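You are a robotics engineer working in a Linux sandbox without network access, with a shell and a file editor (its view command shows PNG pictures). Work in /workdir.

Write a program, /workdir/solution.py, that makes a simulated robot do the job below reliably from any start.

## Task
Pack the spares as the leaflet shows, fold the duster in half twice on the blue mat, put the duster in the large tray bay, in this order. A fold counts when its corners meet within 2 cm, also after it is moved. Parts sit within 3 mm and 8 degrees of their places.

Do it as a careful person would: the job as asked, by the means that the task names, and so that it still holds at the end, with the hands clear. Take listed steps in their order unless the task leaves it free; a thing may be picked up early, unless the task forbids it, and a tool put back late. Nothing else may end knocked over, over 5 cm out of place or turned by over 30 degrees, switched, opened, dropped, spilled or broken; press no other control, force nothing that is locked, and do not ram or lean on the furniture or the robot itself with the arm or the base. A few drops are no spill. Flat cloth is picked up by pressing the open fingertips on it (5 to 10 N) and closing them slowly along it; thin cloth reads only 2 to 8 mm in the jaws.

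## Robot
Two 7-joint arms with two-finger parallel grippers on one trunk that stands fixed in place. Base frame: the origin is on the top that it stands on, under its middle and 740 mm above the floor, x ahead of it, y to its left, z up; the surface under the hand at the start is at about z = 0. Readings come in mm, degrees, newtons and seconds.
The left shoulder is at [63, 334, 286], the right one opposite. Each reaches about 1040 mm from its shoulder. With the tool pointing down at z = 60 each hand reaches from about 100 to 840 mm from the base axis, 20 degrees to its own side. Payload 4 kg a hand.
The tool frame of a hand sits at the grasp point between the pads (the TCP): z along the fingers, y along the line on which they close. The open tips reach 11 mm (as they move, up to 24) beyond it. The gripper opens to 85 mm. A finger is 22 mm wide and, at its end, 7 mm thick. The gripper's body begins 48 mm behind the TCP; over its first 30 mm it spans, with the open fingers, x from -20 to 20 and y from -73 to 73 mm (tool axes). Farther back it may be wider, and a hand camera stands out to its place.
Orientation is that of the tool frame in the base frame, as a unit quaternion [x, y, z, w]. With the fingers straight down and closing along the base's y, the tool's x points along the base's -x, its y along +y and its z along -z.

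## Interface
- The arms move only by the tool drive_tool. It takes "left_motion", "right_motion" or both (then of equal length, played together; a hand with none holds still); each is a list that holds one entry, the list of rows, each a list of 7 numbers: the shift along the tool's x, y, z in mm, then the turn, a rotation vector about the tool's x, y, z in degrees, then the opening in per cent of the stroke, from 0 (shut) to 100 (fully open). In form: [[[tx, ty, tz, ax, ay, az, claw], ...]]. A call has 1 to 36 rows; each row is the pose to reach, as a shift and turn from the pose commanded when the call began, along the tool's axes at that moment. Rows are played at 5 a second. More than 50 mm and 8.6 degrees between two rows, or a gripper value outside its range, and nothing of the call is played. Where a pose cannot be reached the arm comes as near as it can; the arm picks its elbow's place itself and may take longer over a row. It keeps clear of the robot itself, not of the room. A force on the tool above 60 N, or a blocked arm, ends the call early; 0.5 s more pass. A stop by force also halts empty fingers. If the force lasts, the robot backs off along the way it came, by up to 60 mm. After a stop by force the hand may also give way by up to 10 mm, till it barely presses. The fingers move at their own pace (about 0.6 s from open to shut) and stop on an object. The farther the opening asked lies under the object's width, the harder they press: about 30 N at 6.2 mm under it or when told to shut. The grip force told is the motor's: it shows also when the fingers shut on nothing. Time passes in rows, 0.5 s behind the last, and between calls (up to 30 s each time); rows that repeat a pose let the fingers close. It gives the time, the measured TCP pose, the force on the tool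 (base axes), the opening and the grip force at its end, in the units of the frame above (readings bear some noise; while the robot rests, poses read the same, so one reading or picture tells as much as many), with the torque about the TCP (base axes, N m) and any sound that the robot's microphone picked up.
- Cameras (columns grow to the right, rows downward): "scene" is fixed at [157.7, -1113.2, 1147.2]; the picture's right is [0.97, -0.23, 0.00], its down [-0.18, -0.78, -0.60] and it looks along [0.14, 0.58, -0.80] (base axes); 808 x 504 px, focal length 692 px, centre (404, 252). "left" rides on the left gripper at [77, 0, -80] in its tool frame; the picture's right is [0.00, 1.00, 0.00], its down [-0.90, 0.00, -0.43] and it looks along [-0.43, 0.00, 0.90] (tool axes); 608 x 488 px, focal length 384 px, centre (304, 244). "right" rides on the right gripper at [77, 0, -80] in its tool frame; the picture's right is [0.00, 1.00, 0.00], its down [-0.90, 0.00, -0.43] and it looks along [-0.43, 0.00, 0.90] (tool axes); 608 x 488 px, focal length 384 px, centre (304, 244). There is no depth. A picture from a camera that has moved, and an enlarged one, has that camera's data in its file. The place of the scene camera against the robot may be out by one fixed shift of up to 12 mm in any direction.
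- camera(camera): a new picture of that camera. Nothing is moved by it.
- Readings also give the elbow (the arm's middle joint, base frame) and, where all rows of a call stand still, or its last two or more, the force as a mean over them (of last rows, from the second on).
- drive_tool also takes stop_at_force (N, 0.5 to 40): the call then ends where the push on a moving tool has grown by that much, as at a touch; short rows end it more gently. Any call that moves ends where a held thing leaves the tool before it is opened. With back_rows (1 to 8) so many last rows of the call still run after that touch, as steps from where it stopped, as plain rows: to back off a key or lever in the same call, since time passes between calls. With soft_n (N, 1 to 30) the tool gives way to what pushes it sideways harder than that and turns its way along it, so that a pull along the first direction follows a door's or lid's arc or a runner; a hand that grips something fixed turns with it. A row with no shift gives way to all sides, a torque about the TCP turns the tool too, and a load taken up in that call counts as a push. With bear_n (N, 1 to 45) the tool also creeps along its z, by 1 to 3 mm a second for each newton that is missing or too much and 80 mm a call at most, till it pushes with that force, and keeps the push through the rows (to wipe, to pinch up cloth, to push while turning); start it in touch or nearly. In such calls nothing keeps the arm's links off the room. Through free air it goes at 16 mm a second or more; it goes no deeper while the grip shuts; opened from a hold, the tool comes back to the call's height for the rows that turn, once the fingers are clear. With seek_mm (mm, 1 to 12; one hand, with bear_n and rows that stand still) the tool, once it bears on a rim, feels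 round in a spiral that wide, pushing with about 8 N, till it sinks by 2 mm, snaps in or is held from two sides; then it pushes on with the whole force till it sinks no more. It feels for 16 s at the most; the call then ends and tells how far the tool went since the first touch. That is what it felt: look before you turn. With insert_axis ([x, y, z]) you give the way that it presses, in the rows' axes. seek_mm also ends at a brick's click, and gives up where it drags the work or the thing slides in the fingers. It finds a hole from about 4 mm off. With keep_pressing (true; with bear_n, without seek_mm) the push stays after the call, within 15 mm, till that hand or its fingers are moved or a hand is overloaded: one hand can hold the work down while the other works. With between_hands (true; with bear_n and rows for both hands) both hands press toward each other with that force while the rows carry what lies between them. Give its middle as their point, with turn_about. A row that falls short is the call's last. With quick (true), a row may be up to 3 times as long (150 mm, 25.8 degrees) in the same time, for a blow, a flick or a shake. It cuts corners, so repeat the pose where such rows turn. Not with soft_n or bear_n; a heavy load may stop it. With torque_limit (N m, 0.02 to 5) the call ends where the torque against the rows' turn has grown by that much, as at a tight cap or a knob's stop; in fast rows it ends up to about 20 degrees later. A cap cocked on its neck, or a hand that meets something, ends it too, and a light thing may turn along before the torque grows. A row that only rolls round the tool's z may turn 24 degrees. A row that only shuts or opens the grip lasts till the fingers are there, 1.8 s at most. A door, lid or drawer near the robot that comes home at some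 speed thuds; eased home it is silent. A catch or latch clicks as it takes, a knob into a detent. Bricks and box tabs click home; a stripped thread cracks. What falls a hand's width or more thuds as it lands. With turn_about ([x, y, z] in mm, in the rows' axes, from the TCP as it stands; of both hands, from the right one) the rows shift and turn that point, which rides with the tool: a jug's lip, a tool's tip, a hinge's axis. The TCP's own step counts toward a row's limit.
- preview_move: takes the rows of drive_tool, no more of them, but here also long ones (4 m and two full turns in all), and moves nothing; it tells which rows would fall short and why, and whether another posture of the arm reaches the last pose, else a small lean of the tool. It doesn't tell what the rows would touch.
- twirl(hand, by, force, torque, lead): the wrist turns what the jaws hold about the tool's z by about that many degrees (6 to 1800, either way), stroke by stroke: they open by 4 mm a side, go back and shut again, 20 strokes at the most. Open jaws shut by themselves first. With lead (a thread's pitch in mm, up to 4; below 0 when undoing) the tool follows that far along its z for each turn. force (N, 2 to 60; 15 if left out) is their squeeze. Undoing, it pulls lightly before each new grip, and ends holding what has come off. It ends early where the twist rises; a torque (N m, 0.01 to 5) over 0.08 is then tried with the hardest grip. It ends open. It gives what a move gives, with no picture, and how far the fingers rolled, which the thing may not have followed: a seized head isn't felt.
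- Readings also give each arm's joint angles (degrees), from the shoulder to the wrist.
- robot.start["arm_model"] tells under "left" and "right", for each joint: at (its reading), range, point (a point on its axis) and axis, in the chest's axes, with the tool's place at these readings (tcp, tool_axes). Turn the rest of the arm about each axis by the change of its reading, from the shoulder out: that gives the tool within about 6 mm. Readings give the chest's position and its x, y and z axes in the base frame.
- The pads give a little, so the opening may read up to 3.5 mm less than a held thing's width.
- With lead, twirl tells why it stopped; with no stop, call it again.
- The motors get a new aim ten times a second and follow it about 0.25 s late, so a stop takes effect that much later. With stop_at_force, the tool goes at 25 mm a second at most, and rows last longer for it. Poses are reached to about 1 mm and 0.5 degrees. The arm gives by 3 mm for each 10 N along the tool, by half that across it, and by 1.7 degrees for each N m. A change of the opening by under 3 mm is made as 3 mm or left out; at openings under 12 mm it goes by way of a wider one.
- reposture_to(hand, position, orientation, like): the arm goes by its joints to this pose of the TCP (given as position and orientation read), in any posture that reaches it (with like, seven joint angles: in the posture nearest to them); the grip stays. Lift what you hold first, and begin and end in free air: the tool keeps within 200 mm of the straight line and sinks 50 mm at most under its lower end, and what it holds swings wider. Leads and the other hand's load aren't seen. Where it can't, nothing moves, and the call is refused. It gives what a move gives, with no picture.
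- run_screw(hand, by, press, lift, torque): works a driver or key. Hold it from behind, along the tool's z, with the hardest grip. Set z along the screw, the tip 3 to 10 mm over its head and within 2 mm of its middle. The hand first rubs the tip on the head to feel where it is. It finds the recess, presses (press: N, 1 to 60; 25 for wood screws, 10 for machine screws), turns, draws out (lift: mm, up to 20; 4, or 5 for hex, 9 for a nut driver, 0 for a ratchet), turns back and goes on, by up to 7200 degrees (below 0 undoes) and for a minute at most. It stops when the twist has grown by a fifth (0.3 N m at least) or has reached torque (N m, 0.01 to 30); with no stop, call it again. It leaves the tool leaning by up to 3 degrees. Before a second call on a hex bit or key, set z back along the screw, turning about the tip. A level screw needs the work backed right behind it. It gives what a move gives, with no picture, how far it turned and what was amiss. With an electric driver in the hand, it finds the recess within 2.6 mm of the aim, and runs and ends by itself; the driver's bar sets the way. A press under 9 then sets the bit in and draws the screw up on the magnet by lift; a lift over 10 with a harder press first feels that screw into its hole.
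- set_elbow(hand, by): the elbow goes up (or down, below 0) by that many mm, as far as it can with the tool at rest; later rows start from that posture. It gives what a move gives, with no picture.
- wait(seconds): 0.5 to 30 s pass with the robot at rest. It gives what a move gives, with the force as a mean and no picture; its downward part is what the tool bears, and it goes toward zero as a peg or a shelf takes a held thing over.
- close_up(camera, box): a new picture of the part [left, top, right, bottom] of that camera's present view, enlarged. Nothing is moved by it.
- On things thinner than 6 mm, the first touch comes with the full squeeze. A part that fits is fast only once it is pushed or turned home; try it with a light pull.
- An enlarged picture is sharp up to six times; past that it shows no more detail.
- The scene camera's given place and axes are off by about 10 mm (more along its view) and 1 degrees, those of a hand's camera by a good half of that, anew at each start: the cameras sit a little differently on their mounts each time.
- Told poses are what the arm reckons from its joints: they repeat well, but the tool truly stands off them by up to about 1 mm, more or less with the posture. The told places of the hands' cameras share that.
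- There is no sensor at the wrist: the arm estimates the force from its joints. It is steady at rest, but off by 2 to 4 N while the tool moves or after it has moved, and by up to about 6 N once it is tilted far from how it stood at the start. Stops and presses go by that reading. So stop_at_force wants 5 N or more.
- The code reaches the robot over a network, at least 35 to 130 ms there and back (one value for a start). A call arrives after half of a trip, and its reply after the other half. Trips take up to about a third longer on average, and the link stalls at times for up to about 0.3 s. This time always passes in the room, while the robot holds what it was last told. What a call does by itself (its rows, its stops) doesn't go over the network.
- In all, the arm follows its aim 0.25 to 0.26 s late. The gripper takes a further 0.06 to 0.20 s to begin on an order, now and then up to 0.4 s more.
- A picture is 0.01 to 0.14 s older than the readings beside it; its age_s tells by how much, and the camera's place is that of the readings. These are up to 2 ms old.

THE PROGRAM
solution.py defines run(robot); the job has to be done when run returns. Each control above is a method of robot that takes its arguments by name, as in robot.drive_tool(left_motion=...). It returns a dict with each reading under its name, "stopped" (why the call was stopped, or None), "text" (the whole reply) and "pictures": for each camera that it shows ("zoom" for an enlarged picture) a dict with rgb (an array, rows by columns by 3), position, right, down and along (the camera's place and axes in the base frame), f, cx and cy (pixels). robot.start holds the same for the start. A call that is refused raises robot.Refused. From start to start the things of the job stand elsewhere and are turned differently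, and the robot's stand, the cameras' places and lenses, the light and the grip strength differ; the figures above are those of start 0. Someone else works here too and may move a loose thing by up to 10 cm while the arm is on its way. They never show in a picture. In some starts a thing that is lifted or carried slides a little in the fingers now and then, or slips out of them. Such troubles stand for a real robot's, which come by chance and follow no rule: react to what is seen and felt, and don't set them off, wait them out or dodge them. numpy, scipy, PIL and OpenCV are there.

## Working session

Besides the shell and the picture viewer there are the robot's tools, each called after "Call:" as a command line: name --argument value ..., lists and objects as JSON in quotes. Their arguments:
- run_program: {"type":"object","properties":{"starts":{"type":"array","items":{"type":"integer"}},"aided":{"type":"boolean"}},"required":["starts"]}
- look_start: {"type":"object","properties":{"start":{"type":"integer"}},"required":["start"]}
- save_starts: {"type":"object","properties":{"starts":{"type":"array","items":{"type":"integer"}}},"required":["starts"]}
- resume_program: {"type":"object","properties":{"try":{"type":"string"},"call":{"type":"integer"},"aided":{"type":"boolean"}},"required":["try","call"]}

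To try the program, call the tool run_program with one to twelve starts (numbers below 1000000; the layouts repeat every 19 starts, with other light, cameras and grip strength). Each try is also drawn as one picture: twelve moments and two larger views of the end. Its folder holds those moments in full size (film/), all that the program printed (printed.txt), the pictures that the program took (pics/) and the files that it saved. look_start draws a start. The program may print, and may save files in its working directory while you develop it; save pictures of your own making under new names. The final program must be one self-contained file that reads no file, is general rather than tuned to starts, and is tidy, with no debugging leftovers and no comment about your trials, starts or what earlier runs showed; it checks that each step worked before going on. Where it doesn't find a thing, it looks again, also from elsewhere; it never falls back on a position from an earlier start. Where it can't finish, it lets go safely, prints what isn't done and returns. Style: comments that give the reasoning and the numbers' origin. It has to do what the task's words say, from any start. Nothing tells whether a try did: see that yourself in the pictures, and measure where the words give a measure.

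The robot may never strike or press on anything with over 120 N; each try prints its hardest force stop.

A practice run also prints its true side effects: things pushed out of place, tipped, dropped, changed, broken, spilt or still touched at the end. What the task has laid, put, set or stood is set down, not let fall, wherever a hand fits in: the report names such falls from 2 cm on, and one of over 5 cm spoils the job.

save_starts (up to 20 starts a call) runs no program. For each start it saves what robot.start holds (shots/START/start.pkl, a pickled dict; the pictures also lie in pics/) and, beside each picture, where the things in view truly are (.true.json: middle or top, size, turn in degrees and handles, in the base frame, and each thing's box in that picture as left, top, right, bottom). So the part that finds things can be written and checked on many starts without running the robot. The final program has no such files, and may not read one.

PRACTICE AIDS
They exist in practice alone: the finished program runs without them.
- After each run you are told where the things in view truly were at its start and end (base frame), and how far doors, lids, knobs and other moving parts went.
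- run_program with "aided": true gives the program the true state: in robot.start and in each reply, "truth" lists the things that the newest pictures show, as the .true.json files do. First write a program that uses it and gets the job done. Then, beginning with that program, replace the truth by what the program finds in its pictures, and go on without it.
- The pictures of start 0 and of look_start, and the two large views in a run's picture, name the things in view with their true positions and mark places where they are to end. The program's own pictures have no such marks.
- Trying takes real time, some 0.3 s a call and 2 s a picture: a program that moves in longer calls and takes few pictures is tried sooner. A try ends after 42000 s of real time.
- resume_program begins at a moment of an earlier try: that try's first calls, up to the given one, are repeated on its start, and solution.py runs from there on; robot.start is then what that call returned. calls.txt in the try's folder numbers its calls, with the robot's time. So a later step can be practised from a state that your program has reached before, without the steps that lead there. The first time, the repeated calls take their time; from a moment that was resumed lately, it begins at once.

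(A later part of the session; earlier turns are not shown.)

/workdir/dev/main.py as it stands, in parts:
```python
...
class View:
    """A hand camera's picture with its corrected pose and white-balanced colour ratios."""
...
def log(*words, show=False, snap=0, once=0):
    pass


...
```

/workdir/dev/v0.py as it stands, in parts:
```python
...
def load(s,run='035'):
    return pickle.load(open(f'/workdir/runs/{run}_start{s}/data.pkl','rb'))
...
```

View /workdir/tmp/m.png

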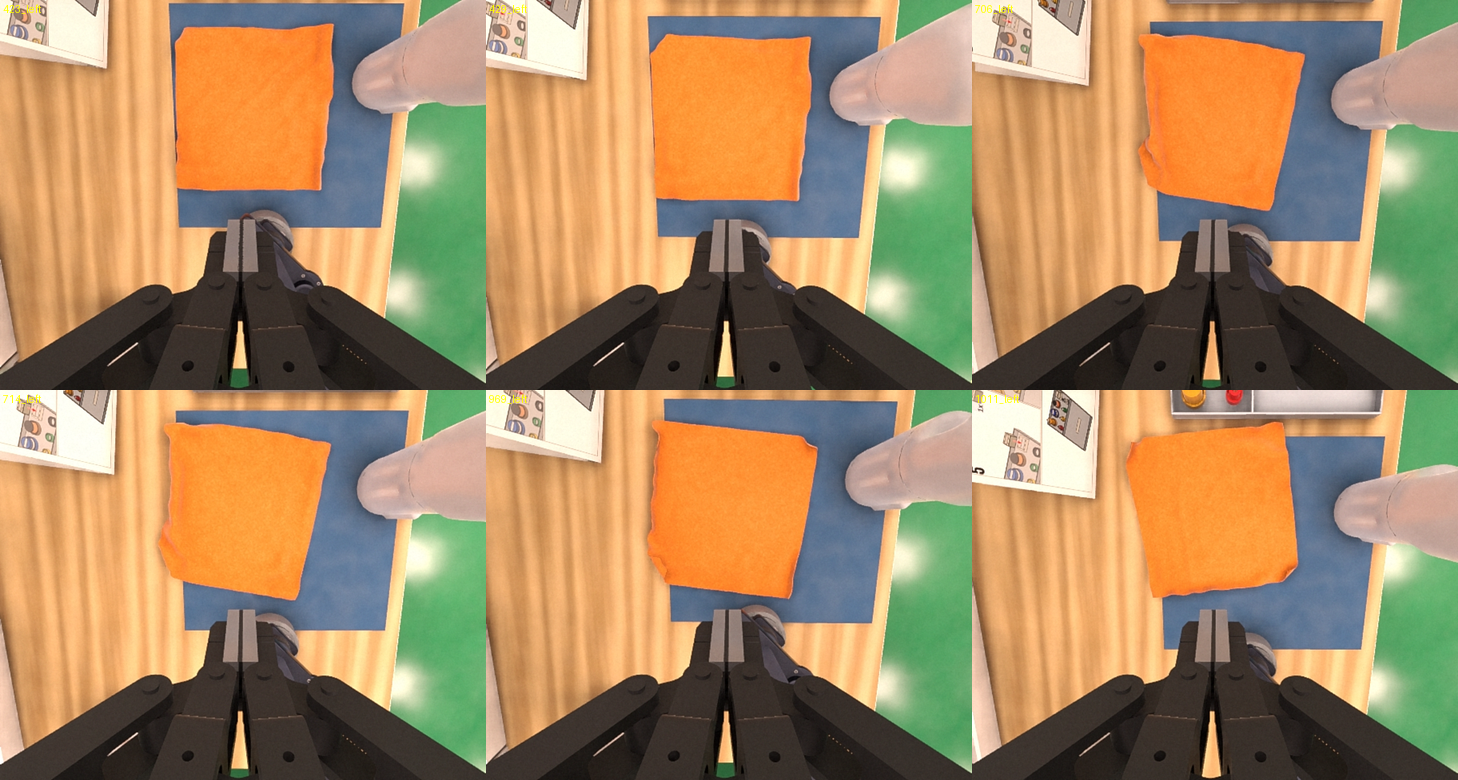

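```bash
cd /workdir && cat > dev/clip.py <<'EOF'
import sys,glob,json,os,pickle,re,numpy as np,cv2
sys.path.insert(0,'/workdir/dev'); import main as M
from PIL import Image
def pics(d):
    calls=[int(l.split()[0]) for l in open(d+'/calls.txt') if l.split()[-1]=='camera']
    ps=sorted([p for p in glob.glob(d+'/pics/*.png') if not os.path.basename(p).startswith('000')],key=lambda p:int(os.path.basename(p).split('_')[0]))
    return dict(zip(calls,ps))
def view(d,p):
    b=pickle.load(open(d+'/bench.pkl','rb')); h='left' if 'left' in os.path.basename(p) else 'right'
    j=json.load(open(p[:-4]+'.json')); j['rgb']=np.array(Image.open(p).convert('RGB'))
    return M.View(j,b['mount'][h],b['white'][h]),b,h
if __name__=='__main__':
  for d in [d for g in sys.argv[1].split(',') for d in sorted(glob.glob('/workdir/runs/'+g))]:
    m=pics(d); cs=sorted({int(l[1:l.index(']')]) for l in open(d+'/log.txt') if ' truth ' in l}); R=[]
    for c in cs[::max(len(cs)//10,1)]:
        if c not in m or 'scene' in m[c]: continue
        v,b,h=view(d,m[c]); o=(v.bg<-0.75)&(v.rg>0.3); w=(abs(v.bg+.4)<.15)&(abs(v.rg-.2)<.15)
        if o.sum()>3000 and h=='left': R.append((np.median(v.rg[o]),np.median(v.bg[o]),(v.rgb[o][:,0]>251).mean(),np.percentile(v.bg[w],3),np.percentile(v.rg[w],97),(v.rgb[w][:,0]>251).mean()))
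    if R: R=np.array(R); print(d[-11:],np.round(b['white']['left'],2),'rg %.2f..%.2f bg %.2f..%.2f clip %.2f | wood bg %.2f rg %.2f clip %.2f'%(R[:,0].min(),R[:,0].max(),R[:,1].min(),R[:,1].max(),R[:,2].max(),R[:,3].min(),R[:,4].max(),R[:,5].max()))
EOF
cat runs/197_start92/pics/429_left.json | head -c 400; echo; python3 dev/clip.py '197_*,192_*,191_*'
```

```text
{"position": [173.9, -139.7, 540.2], "right": [-0.706, -0.7082, -0.0012], "down": [-0.6907, 0.6883, 0.2216], "along": [-0.1561, 0.1573, -0.9751], "f": 383.5, "cx": 304.0, "cy": 244.0, "age_s": 0.03}
197_start85 [1.01 1.   0.98] rg 0.51..0.60 bg -0.99..-0.92 clip 0.94 | wood bg -0.45 rg 0.27 clip 0.22
197_start86 [0.93 1.   1.02] rg 0.67..0.69 bg -0.95..-0.90 clip 0.00 | wood bg -0.40 rg 0.33 clip 0.00
197_start87 [0.93 1.   1.02] rg 0.63..0.66 bg -0.95..-0.89 clip 0.00 | wood bg -0.40 rg 0.31 clip 0.00
197_start88 [1.04 1.   0.98] rg 0.53..0.58 bg -0.96..-0.89 clip 0.47 | wood bg -0.45 rg 0.25 clip 0.21
197_start89 [0.97 1.   1.01] rg 0.59..0.63 bg -0.97..-0.90 clip 0.66 | wood bg -0.42 rg 0.30 clip 0.04
197_start90 [1.02 1.   0.99] rg 0.52..0.61 bg -0.99..-0.91 clip 0.88 | wood bg -0.46 rg 0.28 clip 0.11
197_start91 [1.04 1.   0.99] rg 0.59..0.62 bg -1.03..-0.94 clip 0.50 | wood bg -0.46 rg 0.28 clip 0.07
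197_start92 [1.1  1.   0.95] rg 0.46..0.58 bg -0.95..-0.88 clip 0.93 | wood bg -0.45 rg 0.27 clip 0.31
197_start93 [0.97 1.   1.  ] rg 0.62..0.64 bg -0.96..-0.91 clip 0.00 | wood bg -0.42 rg 0.30 clip 0.00
197_start94 [0.87 1.   1.03] rg 0.66..0.68 bg -0.94..-0.89 clip 0.00 | wood bg -0.38 rg 0.33 clip 0.00
192_start68 [0.95 1.   1.03] rg 0.62..0.64 bg -0.97..-0.90 clip 0.00 | wood bg -0.42 rg 0.30 clip 0.03
192_start69 [1. 1. 1.] rg 0.62..0.64 bg -0.99..-0.93 clip 0.00 | wood bg -0.44 rg 0.28 clip 0.01
192_start70 [1.07 1.   1.02] rg 0.60..0.62 bg -1.03..-0.95 clip 0.01 | wood bg -0.46 rg 0.28 clip 0.00
192_start71 [0.93 1.   1.  ] rg 0.67..0.69 bg -0.93..-0.88 clip 0.00 | wood bg -0.38 rg 0.33 clip 0.01
192_start72 [1.02 1.   0.97] rg 0.59..0.62 bg -1.03..-0.83 clip 0.00 | wood bg -0.45 rg 0.27 clip 0.02
192_start73 [1.05 1.   0.94] rg 0.55..0.62 bg -1.02..-0.93 clip 0.91 | wood bg -0.45 rg 0.28 clip 0.22
192_start74 [0.96 1.   1.  ] rg 0.63..0.65 bg -0.98..-0.90 clip 0.00 | wood bg -0.42 rg 0.31 clip 0.00
192_start75 [0.98 1.   1.01] rg 0.62..0.64 bg -0.99..-0.91 clip 0.05 | wood bg -0.42 rg 0.30 clip 0.01
192_start76 [0.92 1.   0.99] rg 0.59..0.64 bg -0.89..-0.87 clip 0.71 | wood bg -0.39 rg 0.31 clip 0.05
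192_start77 [1.01 1.   0.99] rg 0.55..0.60 bg -0.98..-0.90 clip 0.03 | wood bg -0.46 rg 0.27 clip 0.00
192_start78 [1.01 1.   1.  ] rg 0.60..0.63 bg -1.03..-0.94 clip 0.00 | wood bg -0.46 rg 0.28 clip 0.00
192_start79 [1.02 1.   1.02] rg 0.57..0.60 bg -0.96..-0.91 clip 0.02 | wood bg -0.43 rg 0.27 clip 0.04
191_start58 [0.91 1.   1.02] rg 0.61..0.64 bg -0.93..-0.88 clip 0.08 | wood bg -0.40 rg 0.31 clip 0.02
191_start59 [0.96 1.   1.  ] rg 0.61..0.64 bg -0.98..-0.92 clip 0.02 | wood bg -0.43 rg 0.30 clip 0.00
191_start60 [1.08 1.   0.97] rg 0.58..0.59 bg -1.01..-0.93 clip 0.00 | wood bg -0.46 rg 0.26 clip 0.00
191_start62 [1.01 1.   1.01] rg 0.59..0.62 bg -1.01..-0.93 clip 0.00 | wood bg -0.45 rg 0.28 clip 0.00
191_start63 [1.01 1.   1.  ] rg 0.60..0.62 bg -1.03..-0.94 clip 0.00 | wood bg -0.46 rg 0.29 clip 0.00
191_start64 [0.98 1.   0.99] rg 0.59..0.63 bg -0.99..-0.91 clip 0.81 | wood bg -0.42 rg 0.29 clip 0.04
191_start65 [0.99 1.   1.  ] rg 0.62..0.65 bg -0.99..-0.93 clip 0.00 | wood bg -0.44 rg 0.30 clip 0.00
191_start66 [1.05 1.   0.98] rg 0.49..0.58 bg -0.94..-0.89 clip 0.95 | wood bg -0.45 rg 0.26 clip 0.11
191_start67 [0.99 1.   0.97] rg 0.58..0.62 bg -1.01..-0.92 clip 0.09 | wood bg -0.46 rg 0.28 clip 0.06
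```

```bash
cd /workdir && cat > dev/mend7.py <<'EOF'
import glob,re,sys,numpy as np,collections
def vs(l): return [np.array([float(x) for x in m.split()]) for m in re.findall(r'\[([-\d. e+]+)\]',l[l.index(']')+1:])]
def amiss(l):
    L,s=vs(l)[:2]; return max(*s,float(l.split()[-1])-12,*(abs(L-271)-3))
S=collections.defaultdict(list)
for d in [d for g in sys.argv[1].split(',') for d in sorted(glob.glob('/workdir/runs/'+g))]:
    if d.endswith('197_start92'): continue
    prev=None;buf=[]
    for l in open(d+'/log.txt'):
        if ' flat? ' in l:
            t=''.join(buf)
            if prev and float(prev.split()[2])>0.88 and 'FLAT' not in t:
                k='flip' if ' flip ' in t else 'same' if ' same ' in t else 'drag' if ' drag ' in t else '+'.join(x for x in('smoothed','rolled','untucked') if x in t)
                S[k].append((round(amiss(prev)),round(amiss(l)) if float(l.split()[2])>.88 else 99))
            prev,buf=l,[]
        else: buf.append(l)
for k,v in S.items(): print(k,len(v),' '.join('%d>%d'%x for x in sorted(v)))
EOF
python3 dev/mend7.py '197_*'; echo; python3 dev/mend7.py '191_*,192_*,195_*' | grep -E "^smoothed|^ "
```

```text
rolled 60 8>5 8>11 9>8 10>5 10>6 10>9 10>10 10>10 10>14 11>11 11>11 11>11 11>12 11>12 12>8 12>9 12>13 12>14 13>7 13>7 14>8 14>9 14>10 14>13 14>14 14>14 15>9 15>12 15>14 15>15 15>16 15>17 16>6 16>16 16>17 16>17 16>19 17>16 17>17 18>16 18>20 19>19 19>19 20>11 20>19 20>20 20>23 21>17 21>33 22>17 22>17 24>24 25>16 28>29 29>40 33>33 33>34 36>20 36>32 42>43
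 31 9>9 11>11 12>12 12>12 13>13 13>13 13>13 14>14 14>14 16>16 17>17 17>17 17>17 17>17 18>18 19>19 19>19 20>20 20>20 22>22 24>24 27>27 27>27 28>28 29>29 30>30 32>32 32>32 33>33 34>34 37>37
same 22 9>10 11>11 12>14 12>15 13>15 13>29 13>99 14>8 14>10 16>99 17>14 17>14 17>28 17>99 18>9 19>17 19>19 27>12 29>11 30>20 33>12 37>99
untucked 28 8>7 9>6 9>7 9>9 9>10 10>5 10>14 11>14 12>4 13>15 14>6 14>22 15>36 16>16 16>21 17>10 17>13 17>18 17>22 19>17 19>27 20>20 23>18 25>24 26>27 34>32 40>9 43>99
smoothed 12 15>25 16>15 19>19 20>8 20>21 20>99 20>99 21>15 21>20 22>15 23>16 38>99
flip 9 20>21 20>99 22>20 24>20 27>21 28>99 32>12 32>25 34>99

 56 10>3 12>4 12>13 12>14 12>14 12>16 12>17 12>18 12>32 13>18 13>21 14>6 14>99 15>14 15>18 16>14 16>16 16>17 17>7 17>9 18>11 18>18 19>17 20>10 20>14 20>19 20>20 20>21 20>99 21>99 21>99 22>13 23>27 24>9 24>19 25>99 27>6 27>17 28>11 28>14 28>17 28>18 28>19 28>29 30>25 31>31 32>6 32>17 32>23 34>19 35>14 39>24 39>25 42>28 45>99 46>99
smoothed 37 16>9 16>10 16>16 17>10 17>11 17>16 17>18 17>19 17>23 17>99 18>17 18>18 18>23 18>28 19>8 19>11 19>18 19>19 19>20 19>23 20>20 21>14 21>14 21>18 21>24 24>24 25>24 25>24 26>20 27>24 27>31 28>25 29>27 31>24 32>14 32>33 41>16
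```

```bash
cd /workdir && cat > dev/draws.py <<'EOF'
import glob,re,sys,numpy as np
def cs(l): return np.array([[float(x) for x in m] for m in re.findall(r'(-?\d+),(-?\d+),(-?\d+)',l)])
for d in sorted(glob.glob('/workdir/runs/1[4-9]*')):
    prev=None
    try: L=open(d+'/log.txt').read().split('\n')
    except: continue
    for l in L:
        C=cs(l)
        if len(C)!=4 or ' truth ' in l: continue
        if ' drawn ' in l and prev is not None and np.ptp(C[:,0])<70 and C[0,0]<0:
            print(d[-11:],l[:l.rindex(']')+1][6:].strip()[:24].ljust(24),'before',' '.join('%3d,%3d,%2d'%tuple(c-prev[3]) for c in prev[:3]),'| moved',' '.join('%3d,%3d'%tuple(c[:2]) for c in C-prev))
        prev=C
EOF
python3 dev/draws.py; grep -n "def match_page" -A16 dev/src_ctx18/g_fold.py
```

```text
/165_start5                          before  11,  0,10   2,  1, 1   4,  1, 0 | moved  -3,  1   0,  0   0,  0   0,  0
/165_start5                          before   8,  1, 9   2,  1, 1   4,  1, 0 | moved   0,  0   0,  0   0,  0   0,  0
/165_start5                          before   8,  1, 9   2,  1, 1   4,  1, 0 | moved  -2, -2   0,  0   0,  0   0,  0
/165_start5                          before   6, -1, 9   2,  1, 1   4,  1, 0 | moved   0,  0   0,  0   0,  0   0,  0
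185_start24 drawn [-6.5 -3.2]        before   6, -1, 9  -4, -3, 4  -6, -8, 5 | moved  -6, -3  -1,  0   0,  0   0,  0
190_start45 drawn [-5.   9.7]        before  -5, -3,-1  -5, -6, 0  -8,-11, 1 | moved  -4, 11  -5,  7  -3,  5   0,  0
190_start49 drawn [-24.3   6.8]      before   8, -5, 7   3,  0, 7  -7, -4,-1 | moved -19,  4 -17,  4  -8,  0   0,  0
190_start49 drawn [-8.8  1.3]        before -11, -1, 9 -14,  4, 9 -15, -4, 0 | moved  -3,  0  -2, -1  -1,  0   0,  0
190_start50 drawn [-30.6  -0.7]      before  22,  1, 5  -1,-13, 6   9,  4, 2 | moved -30, -4 -23, -4 -20, -3   0,  0
190_start51 drawn [-13.6   3. ]      before   2,  0, 7 -17,-28, 7  10,  5, 8 | moved -10,  4  -5,  0  -3,  2   0,  0
190_start52 drawn [-30.1  -1.2]      before  13,  5, 4 -10,  7, 2   2,  3, 1 | moved -29, -7 -27, -9 -22, -7   0,  0
```

```bash
cd /workdir && cat > dev/page.py <<'EOF'
import glob,re,sys,numpy as np
def cs(l): return np.array([[float(x) for x in m] for m in re.findall(r'(-?\d+),(-?\d+),(-?\d+)',l)])
def vs(l): return np.array([[float(x) for x in m.split()] for m in re.findall(r'\[([-\d. e+]+)\]',l[l.index(']')+1:])])
R=[]
for d in sorted(glob.glob('/workdir/runs/19[01257]_*')):
    st=0
    for l in open(d+'/log.txt'):
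        if ' turned ' in l: st=1
        if st==1 and '  corner 1' in l: m=vs(l); C=cs(l); st=0; R.append((d[-11:],C-C[3],m-C[3,:2]))
rng=np.random.default_rng(0); n=400
def P(C,pull,shear=(9,5)):
    X=np.repeat(C[None],n,0)
    k=rng.uniform(0.1,1,n)
    X[:,:,:2]+=np.stack([.9+0*k,.9*k**.5,.72*k,0*k],1)[:,:,None]*pull
    X[:,:,0]+=rng.normal(*shear,n)[:,None]*[1,.68,.42,0]; X[:,:,:2]+=rng.normal(0,2,(n,4,2))
    D=X[:,:,None]-X[:,None]
    return [(np.linalg.norm(D[...,:k],axis=3).max((1,2))<20).mean() for k in (2,3)]
for name,C,m in R: print(name,' '.join('%3d,%3d,%2d'%tuple(c) for c in C[:3]),'| quad %3d,%3d top %3d,%3d other %3d,%3d'%tuple(m.ravel()),np.round(P(C,np.zeros(2)),2),np.round(P(C,.8*np.clip(m[0]-m[1],(-99,0),(0,99))),2))
for g,least,off in [(0,0,0),(1,5,0),(.8,5,0),(.8,9,0),(.6,5,0),(1,5,3),(1,5,6),(.8,5,-3)]:
    ps=[]
    for name,C,m in R:
        p=g*np.clip(m[0]-m[1]+(off,-off),(-99,0),(0,99)); ps.append(P(C,p*(np.hypot(*p)>least)))
    print(g,least,off,len(R),np.round(np.mean(ps,0),3))
print('no carry',np.mean([P(C,np.zeros(2),(0,0)) for _,C,_ in R],0))
for b in (-9,-6,-3,3): print('bias',b,np.mean([P(C+[[b,0,0],[b,0,0],[0,0,0],[0,0,0]],np.zeros(2)) for _,C,_ in R],0),np.mean([P(C+[[0,-b,0],[0,-b,0],[0,0,0],[0,0,0]],np.zeros(2)) for _,C,_ in R],0))
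EOF
python3 dev/page.py
```

```text
190_start44   5, -1, 8  -2,  9, 3   6,  8, 0 | quad   2,  5 top   7,  1 other   1,  9 [0.78 0.7 ] [0.93 0.87]
190_start45  -5, -3,-1  -5, -6, 0  -8,-11, 1 | quad  -9,  9 top  -4,  0 other   2,  2 [0.99 0.99] [0.97 0.96]
190_start47  -7,  6,15 -11,  5,12   1,  3, 1 | quad  -3,  0 top  -9,  2 other -13,  0 [0.99 0.9 ] [1.   0.88]
190_start49   8, -5, 7   3,  0, 7  -7, -4,-1 | quad  -4, -1 top  19, -8 other  -7, -5 [0.41 0.24] [0.9  0.84]
190_start50  22,  1, 5  -1,-13, 6   9,  4, 2 | quad   1, -3 top  22, -2 other   0, -2 [0. 0.] [0.03 0.03]
190_start51   2,  0, 7 -17,-28, 7  10,  5, 8 | quad  -3,  3 top   0,  0 other -20,-31 [0. 0.] [0. 0.]
190_start52  13,  5, 4 -10,  7, 2   2,  3, 1 | quad  -1,  2 top  28,  3 other -11,  3 [0.03 0.03] [0.24 0.24]
190_start53   0,  7,-2 -17,-15, 8 -19, -8,-5 | quad   1,  6 top   0,  7 other -19, -7 [0. 0.] [0. 0.]
191_start58  14,  1, 7   8,-10, 2   4,  2, 1 | quad   0,  4 top  14,  0 other   0, -1 [0.26 0.2 ] [0.86 0.83]
191_start59 -28,  5,21 -35, 12,15 -30,  5, 9 | quad  -5,  9 top -29,  5 other -36,  7 [0. 0.] [0. 0.]
191_start60  20, -2,11  16,  2, 5   3,  0, 2 | quad   3,  0 top  22, -2 other   2,  0 [0.06 0.01] [0.65 0.48]
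191_start63   8, -6,23   8,-15,14  -2, -1,11 | quad  -4,  2 top   5, -7 other  -3, -1 [0.31 0.  ] [0.86 0.  ]
191_start64   4, -2, 3   3,-19, 3  -2,  1, 2 | quad  -2,  1 top   3, -5 other  -1, -3 [0.16 0.16] [0.4  0.39]
191_start65  36, 12,22  22,-23, 4   3,  4, 3 | quad   0,  9 top  43,  8 other   1, -2 [0. 0.] [0. 0.]
191_start67  15,  5,12   1, -6, 0  10, -1, 1 | quad  -4,  2 top  12,  3 other  -2,  0 [0.15 0.02] [0.68 0.26]
192_start68   6, 17,13  -9, 16,-2   3, 10, 0 | quad  -1, 12 top   5, 14 other  -8, 15 [0.17 0.01] [0.31 0.02]
192_start68   4, 10,15 -13,  6, 0   6,  8, 1 | quad   3,  8 top   4,  8 other -11,  5 [0.38 0.  ] [0.41 0.  ]
192_start69 -12,-15,14   6, -4, 5   2,  9, 4 | quad   4, 11 top -11,-17 other   3,  8 [0.02 0.  ] [0.44 0.32]
192_start72   9,-17,22  -3,  1, 4   2, -2, 2 | quad  -3, -2 top  11,-17 other  -4,  0 [0.04 0.  ] [0.55 0.  ]
192_start74   5, -3,10  28,  9, 4  -1, -1, 1 | quad   2,  3 top   6, -3 other   0, -1 [0. 0.] [0. 0.]
192_start76   4, -5, 5 -20,  3,12  -9,  2, 2 | quad -12,  3 top  -9, -9 other -22, -1 [0.01 0.  ] [0. 0.]
192_start76  -5, -2, 8  -5,  0, 8 -12,-14, 0 | quad -12,  1 top  -6, -5 other -12,-17 [0.63 0.44] [0.62 0.43]
192_start77  15,-16, 7  22,  1, 3  -5, 16, 0 | quad  -2, 19 top  -4, -3 other  -2, 17 [0. 0.] [0. 0.]
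195_start82  28,-18,43   4,-19,18   4,  1,11 | quad   0,  4 top  27, -6 other   3, -2 [0. 0.] [0.16 0.  ]
195_start83  12, -5, 7  10, -9, 2  -3,  4, 3 | quad  -4,  5 top  11, -9 other  -3,  0 [0.15 0.11] [0.79 0.76]
197_start85  -5, -3,17  -9,  0,10   0,  7, 1 | quad  -6,  1 top  -2, -4 other   4,  4 [1.   0.56] [1.   0.81]
197_start86 -21,-17, 6 -23,  0, 4 -13,  5, 0 | quad  -9,  2 top -19,-16 other -11,  2 [0.09 0.06] [0.45 0.38]
197_start88  -8,-24,10 -10, -5,11  -6, -1, 6 | quad  -5,  1 top  -7,-22 other  -3,  0 [0.02 0.  ] [0.8  0.77]
197_start89 -27,  2, 9  -9,-12, 0  -7,  2, 9 | quad  -9,  0 top -27,  1 other -29,  0 [0.3  0.12] [0.32 0.14]
197_start89   9,  0,19  -6,  2, 2  -9, -2, 1 | quad -10,  1 top   7, -3 other  -9, -3 [0.18 0.  ] [0.71 0.02]
197_start89  21,  6,32  11, 13, 2   7, -1,17 | quad  -1,  4 top  22, 12 other   0,  0 [0.02 0.  ] [0.74 0.  ]
197_start90  21, -2, 6  15, -2, 8  21,  7,15 | quad   1, 11 top  20,  4 other   1, -1 [0.02 0.  ] [0.35 0.02]
197_start91 -26,-11,21 -29,  0, 1  -8, -2, 5 | quad  -1,  4 top -28, -4 other -29,  1 [0.2 0. ] [0.19 0.  ]
197_start93  -9,  5,14  -8,-16, 1   5,  2, 1 | quad  -1,  2 top -17,  4 other -19,  3 [0.17 0.01] [0.19 0.01]
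197_start94  10, 12, 9  10, 17,-2   5,  6, 3 | quad   4,  8 top   9,  9 other   3, -1 [0.12 0.1 ] [0.26 0.2 ]
0 0 0 35 [0.223 0.139]
1 5 0 35 [0.463 0.279]
0.8 5 0 35 [0.445 0.27 ]
0.8 9 0 35 [0.44 0.26]
0.6 5 0 35 [0.4   0.239]
1 5 3 35 [0.439 0.257]
1 5 6 35 [0.411 0.248]
0.8 5 -3 35 [0.457 0.278]
no carry [0.35078571 0.20971429]
bias -9 [0.30985714 0.19135714] [0.2075     0.11671429]
bias -6 [0.29235714 0.18321429] [0.23828571 0.14014286]
bias -3 [0.26478571 0.16564286] [0.23728571 0.14642857]
bias 3 [0.18614286 0.10092857] [0.20835714 0.125     ]
```

```bash
cd /workdir && grep -n "def match_page" -A14 dev/src_ctx*/g_fold.py dev/src_16a/g_fold.py | head -40; grep -n "def draw" -A8 dev/src_ctx18/g_fold.py dev/src_ctx17/g_fold.py | cut -c1-200; grep -n "self.draw(" dev/src_ctx1[78]/g_fold.py | cut -c1-200
```

```text
dev/src_ctx17/g_fold.py:556:    def match_page(self, quad):
dev/src_ctx17/g_fold.py-557-        """The turned page is laid a little short, since it can be pulled but not pushed. Pull its corner onto the quad's."""
dev/src_ctx17/g_fold.py-558-        along = unit(quad[1] - quad[0])
dev/src_ctx17/g_fold.py-559-        for _ in range(2):
dev/src_ctx17/g_fold.py-560-            top = self.corner("left", quad, 1)[0]
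dev/src_ctx17/g_fold.py-561-            miss = at_height(quad[1] + P["lead"] * along - top, 0)
dev/src_ctx17/g_fold.py-562-            if np.linalg.norm(miss) < 7 or miss @ along < 0:
dev/src_ctx17/g_fold.py-563-                break
dev/src_ctx17/g_fold.py-564-            if miss @ along > 32:
dev/src_ctx17/g_fold.py-565-                self.sweep_out(0.9 * quad[1] + 0.1 * quad[2], along, miss @ along / 2, 4)
dev/src_ctx17/g_fold.py-566-            else:
dev/src_ctx17/g_fold.py-567-                self.draw(top - 38 * outward(quad, 1), miss, 4)
dev/src_ctx17/g_fold.py-568-                log("  drawn", self.mat.local(miss + self.mat.centre), snap=1)
dev/src_ctx17/g_fold.py-569-
dev/src_ctx17/g_fold.py-570-    def fold(self):
--
dev/src_16a/g_fold.py:560:    def match_page(self, quad):
dev/src_16a/g_fold.py-561-        """The turned page is laid a little short, since it can be pulled but not pushed. Pull its corner onto the quad's."""
dev/src_16a/g_fold.py-562-        along = unit(quad[1] - quad[0])
dev/src_16a/g_fold.py-563-        for _ in range(2):
dev/src_16a/g_fold.py-564-            top = self.corner("left", quad, 1)[0]
dev/src_16a/g_fold.py-565-            miss = at_height(quad[1] + P["lead"] * along - top, 0)
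dev/src_16a/g_fold.py-566-            if np.linalg.norm(miss) < 7 or miss @ along < 0:
dev/src_16a/g_fold.py-567-                break
dev/src_16a/g_fold.py-568-            if miss @ along > 32:
dev/src_16a/g_fold.py-569-                self.sweep_out(0.9 * quad[1] + 0.1 * quad[2], along, miss @ along / 2, 4)
dev/src_16a/g_fold.py-570-            else:
dev/src_16a/g_fold.py-571-                self.draw(top - 38 * outward(quad, 1), miss, 4)
dev/src_16a/g_fold.py-572-                log("  drawn", self.mat.local(miss + self.mat.centre), snap=1)
dev/src_16a/g_fold.py-573-
dev/src_16a/g_fold.py-574-    def fold(self):
dev/src_ctx18/g_fold.py:399:    def draw(self, start, way, layers):
dev/src_ctx18/g_fold.py-400-        """Move the top layer by one finger. The others stay, as the mat holds better than cloth on cloth."""
dev/src_ctx18/g_fold.py-401-        by = np.linalg.norm(way)
dev/src_ctx18/g_fold.py-402-        self.stroke(start, way / by, layers, [(0, 8), (0, 2), (0, -1), (0, -1), (by, -1), (by, -1)], 8.0)
dev/src_ctx18/g_fold.py-403-
dev/src_ctx18/g_fold.py-404-    def corner(self, hand, quad, k):
dev/src_ctx18/g_fold.py-405-        """A close look at the right (0) or left (1) open corner of a stack: where the top layer's corner
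dev/src_ctx18/g_fold.py-406-        is, and the one that shows farthest from it."""
dev/src_ctx18/g_fold.py-407-        self.bench.park(OTHER[hand])
--
dev/src_ctx17/g_fold.py:397:    def draw(self, start, way, layers):
dev/src_ctx17/g_fold.py-398-        """Move the top layer by one finger. The others stay, as the mat holds better than cloth on cloth."""
dev/src_ctx17/g_fold.py-399-        by = np.linalg.norm(way)
dev/src_ctx17/g_fold.py-400-        self.stroke(start, way / by, layers, [(0, 8), (0, 2), (0, -1), (0, -1), (by, -1), (by, -1)], 8.0)
dev/src_ctx17/g_fold.py-401-
dev/src_ctx17/g_fold.py-402-    def corner(self, hand, quad, k):
dev/src_ctx17/g_fold.py-403-        """A close look at the right (0) or left (1) open corner of a stack: where the top layer's corner
dev/src_ctx17/g_fold.py-404-        is, and the one that shows farthest from it."""
dev/src_ctx17/g_fold.py-405-        self.bench.park(OTHER[hand])
dev/src_ctx17/g_fold.py:303:        self.draw(tail + 68 * inward, 45 * inward, 2)
dev/src_ctx17/g_fold.py:306:            self.draw(shorter + 35 * inward, -75 * inward, 2)
dev/src_ctx17/g_fold.py:567:                self.draw(top - 38 * outward(quad, 1), miss, 4)
dev/src_ctx17/g_fold.py:640:            self.draw(top - 38 * outward(quad, 1), 0.8 * (other - top), 5)
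dev/src_ctx18/g_fold.py:303:        self.draw(tail + 68 * inward, 45 * inward, 2)
dev/src_ctx18/g_fold.py:306:            self.draw(shorter + 35 * inward, -75 * inward, 2)
```

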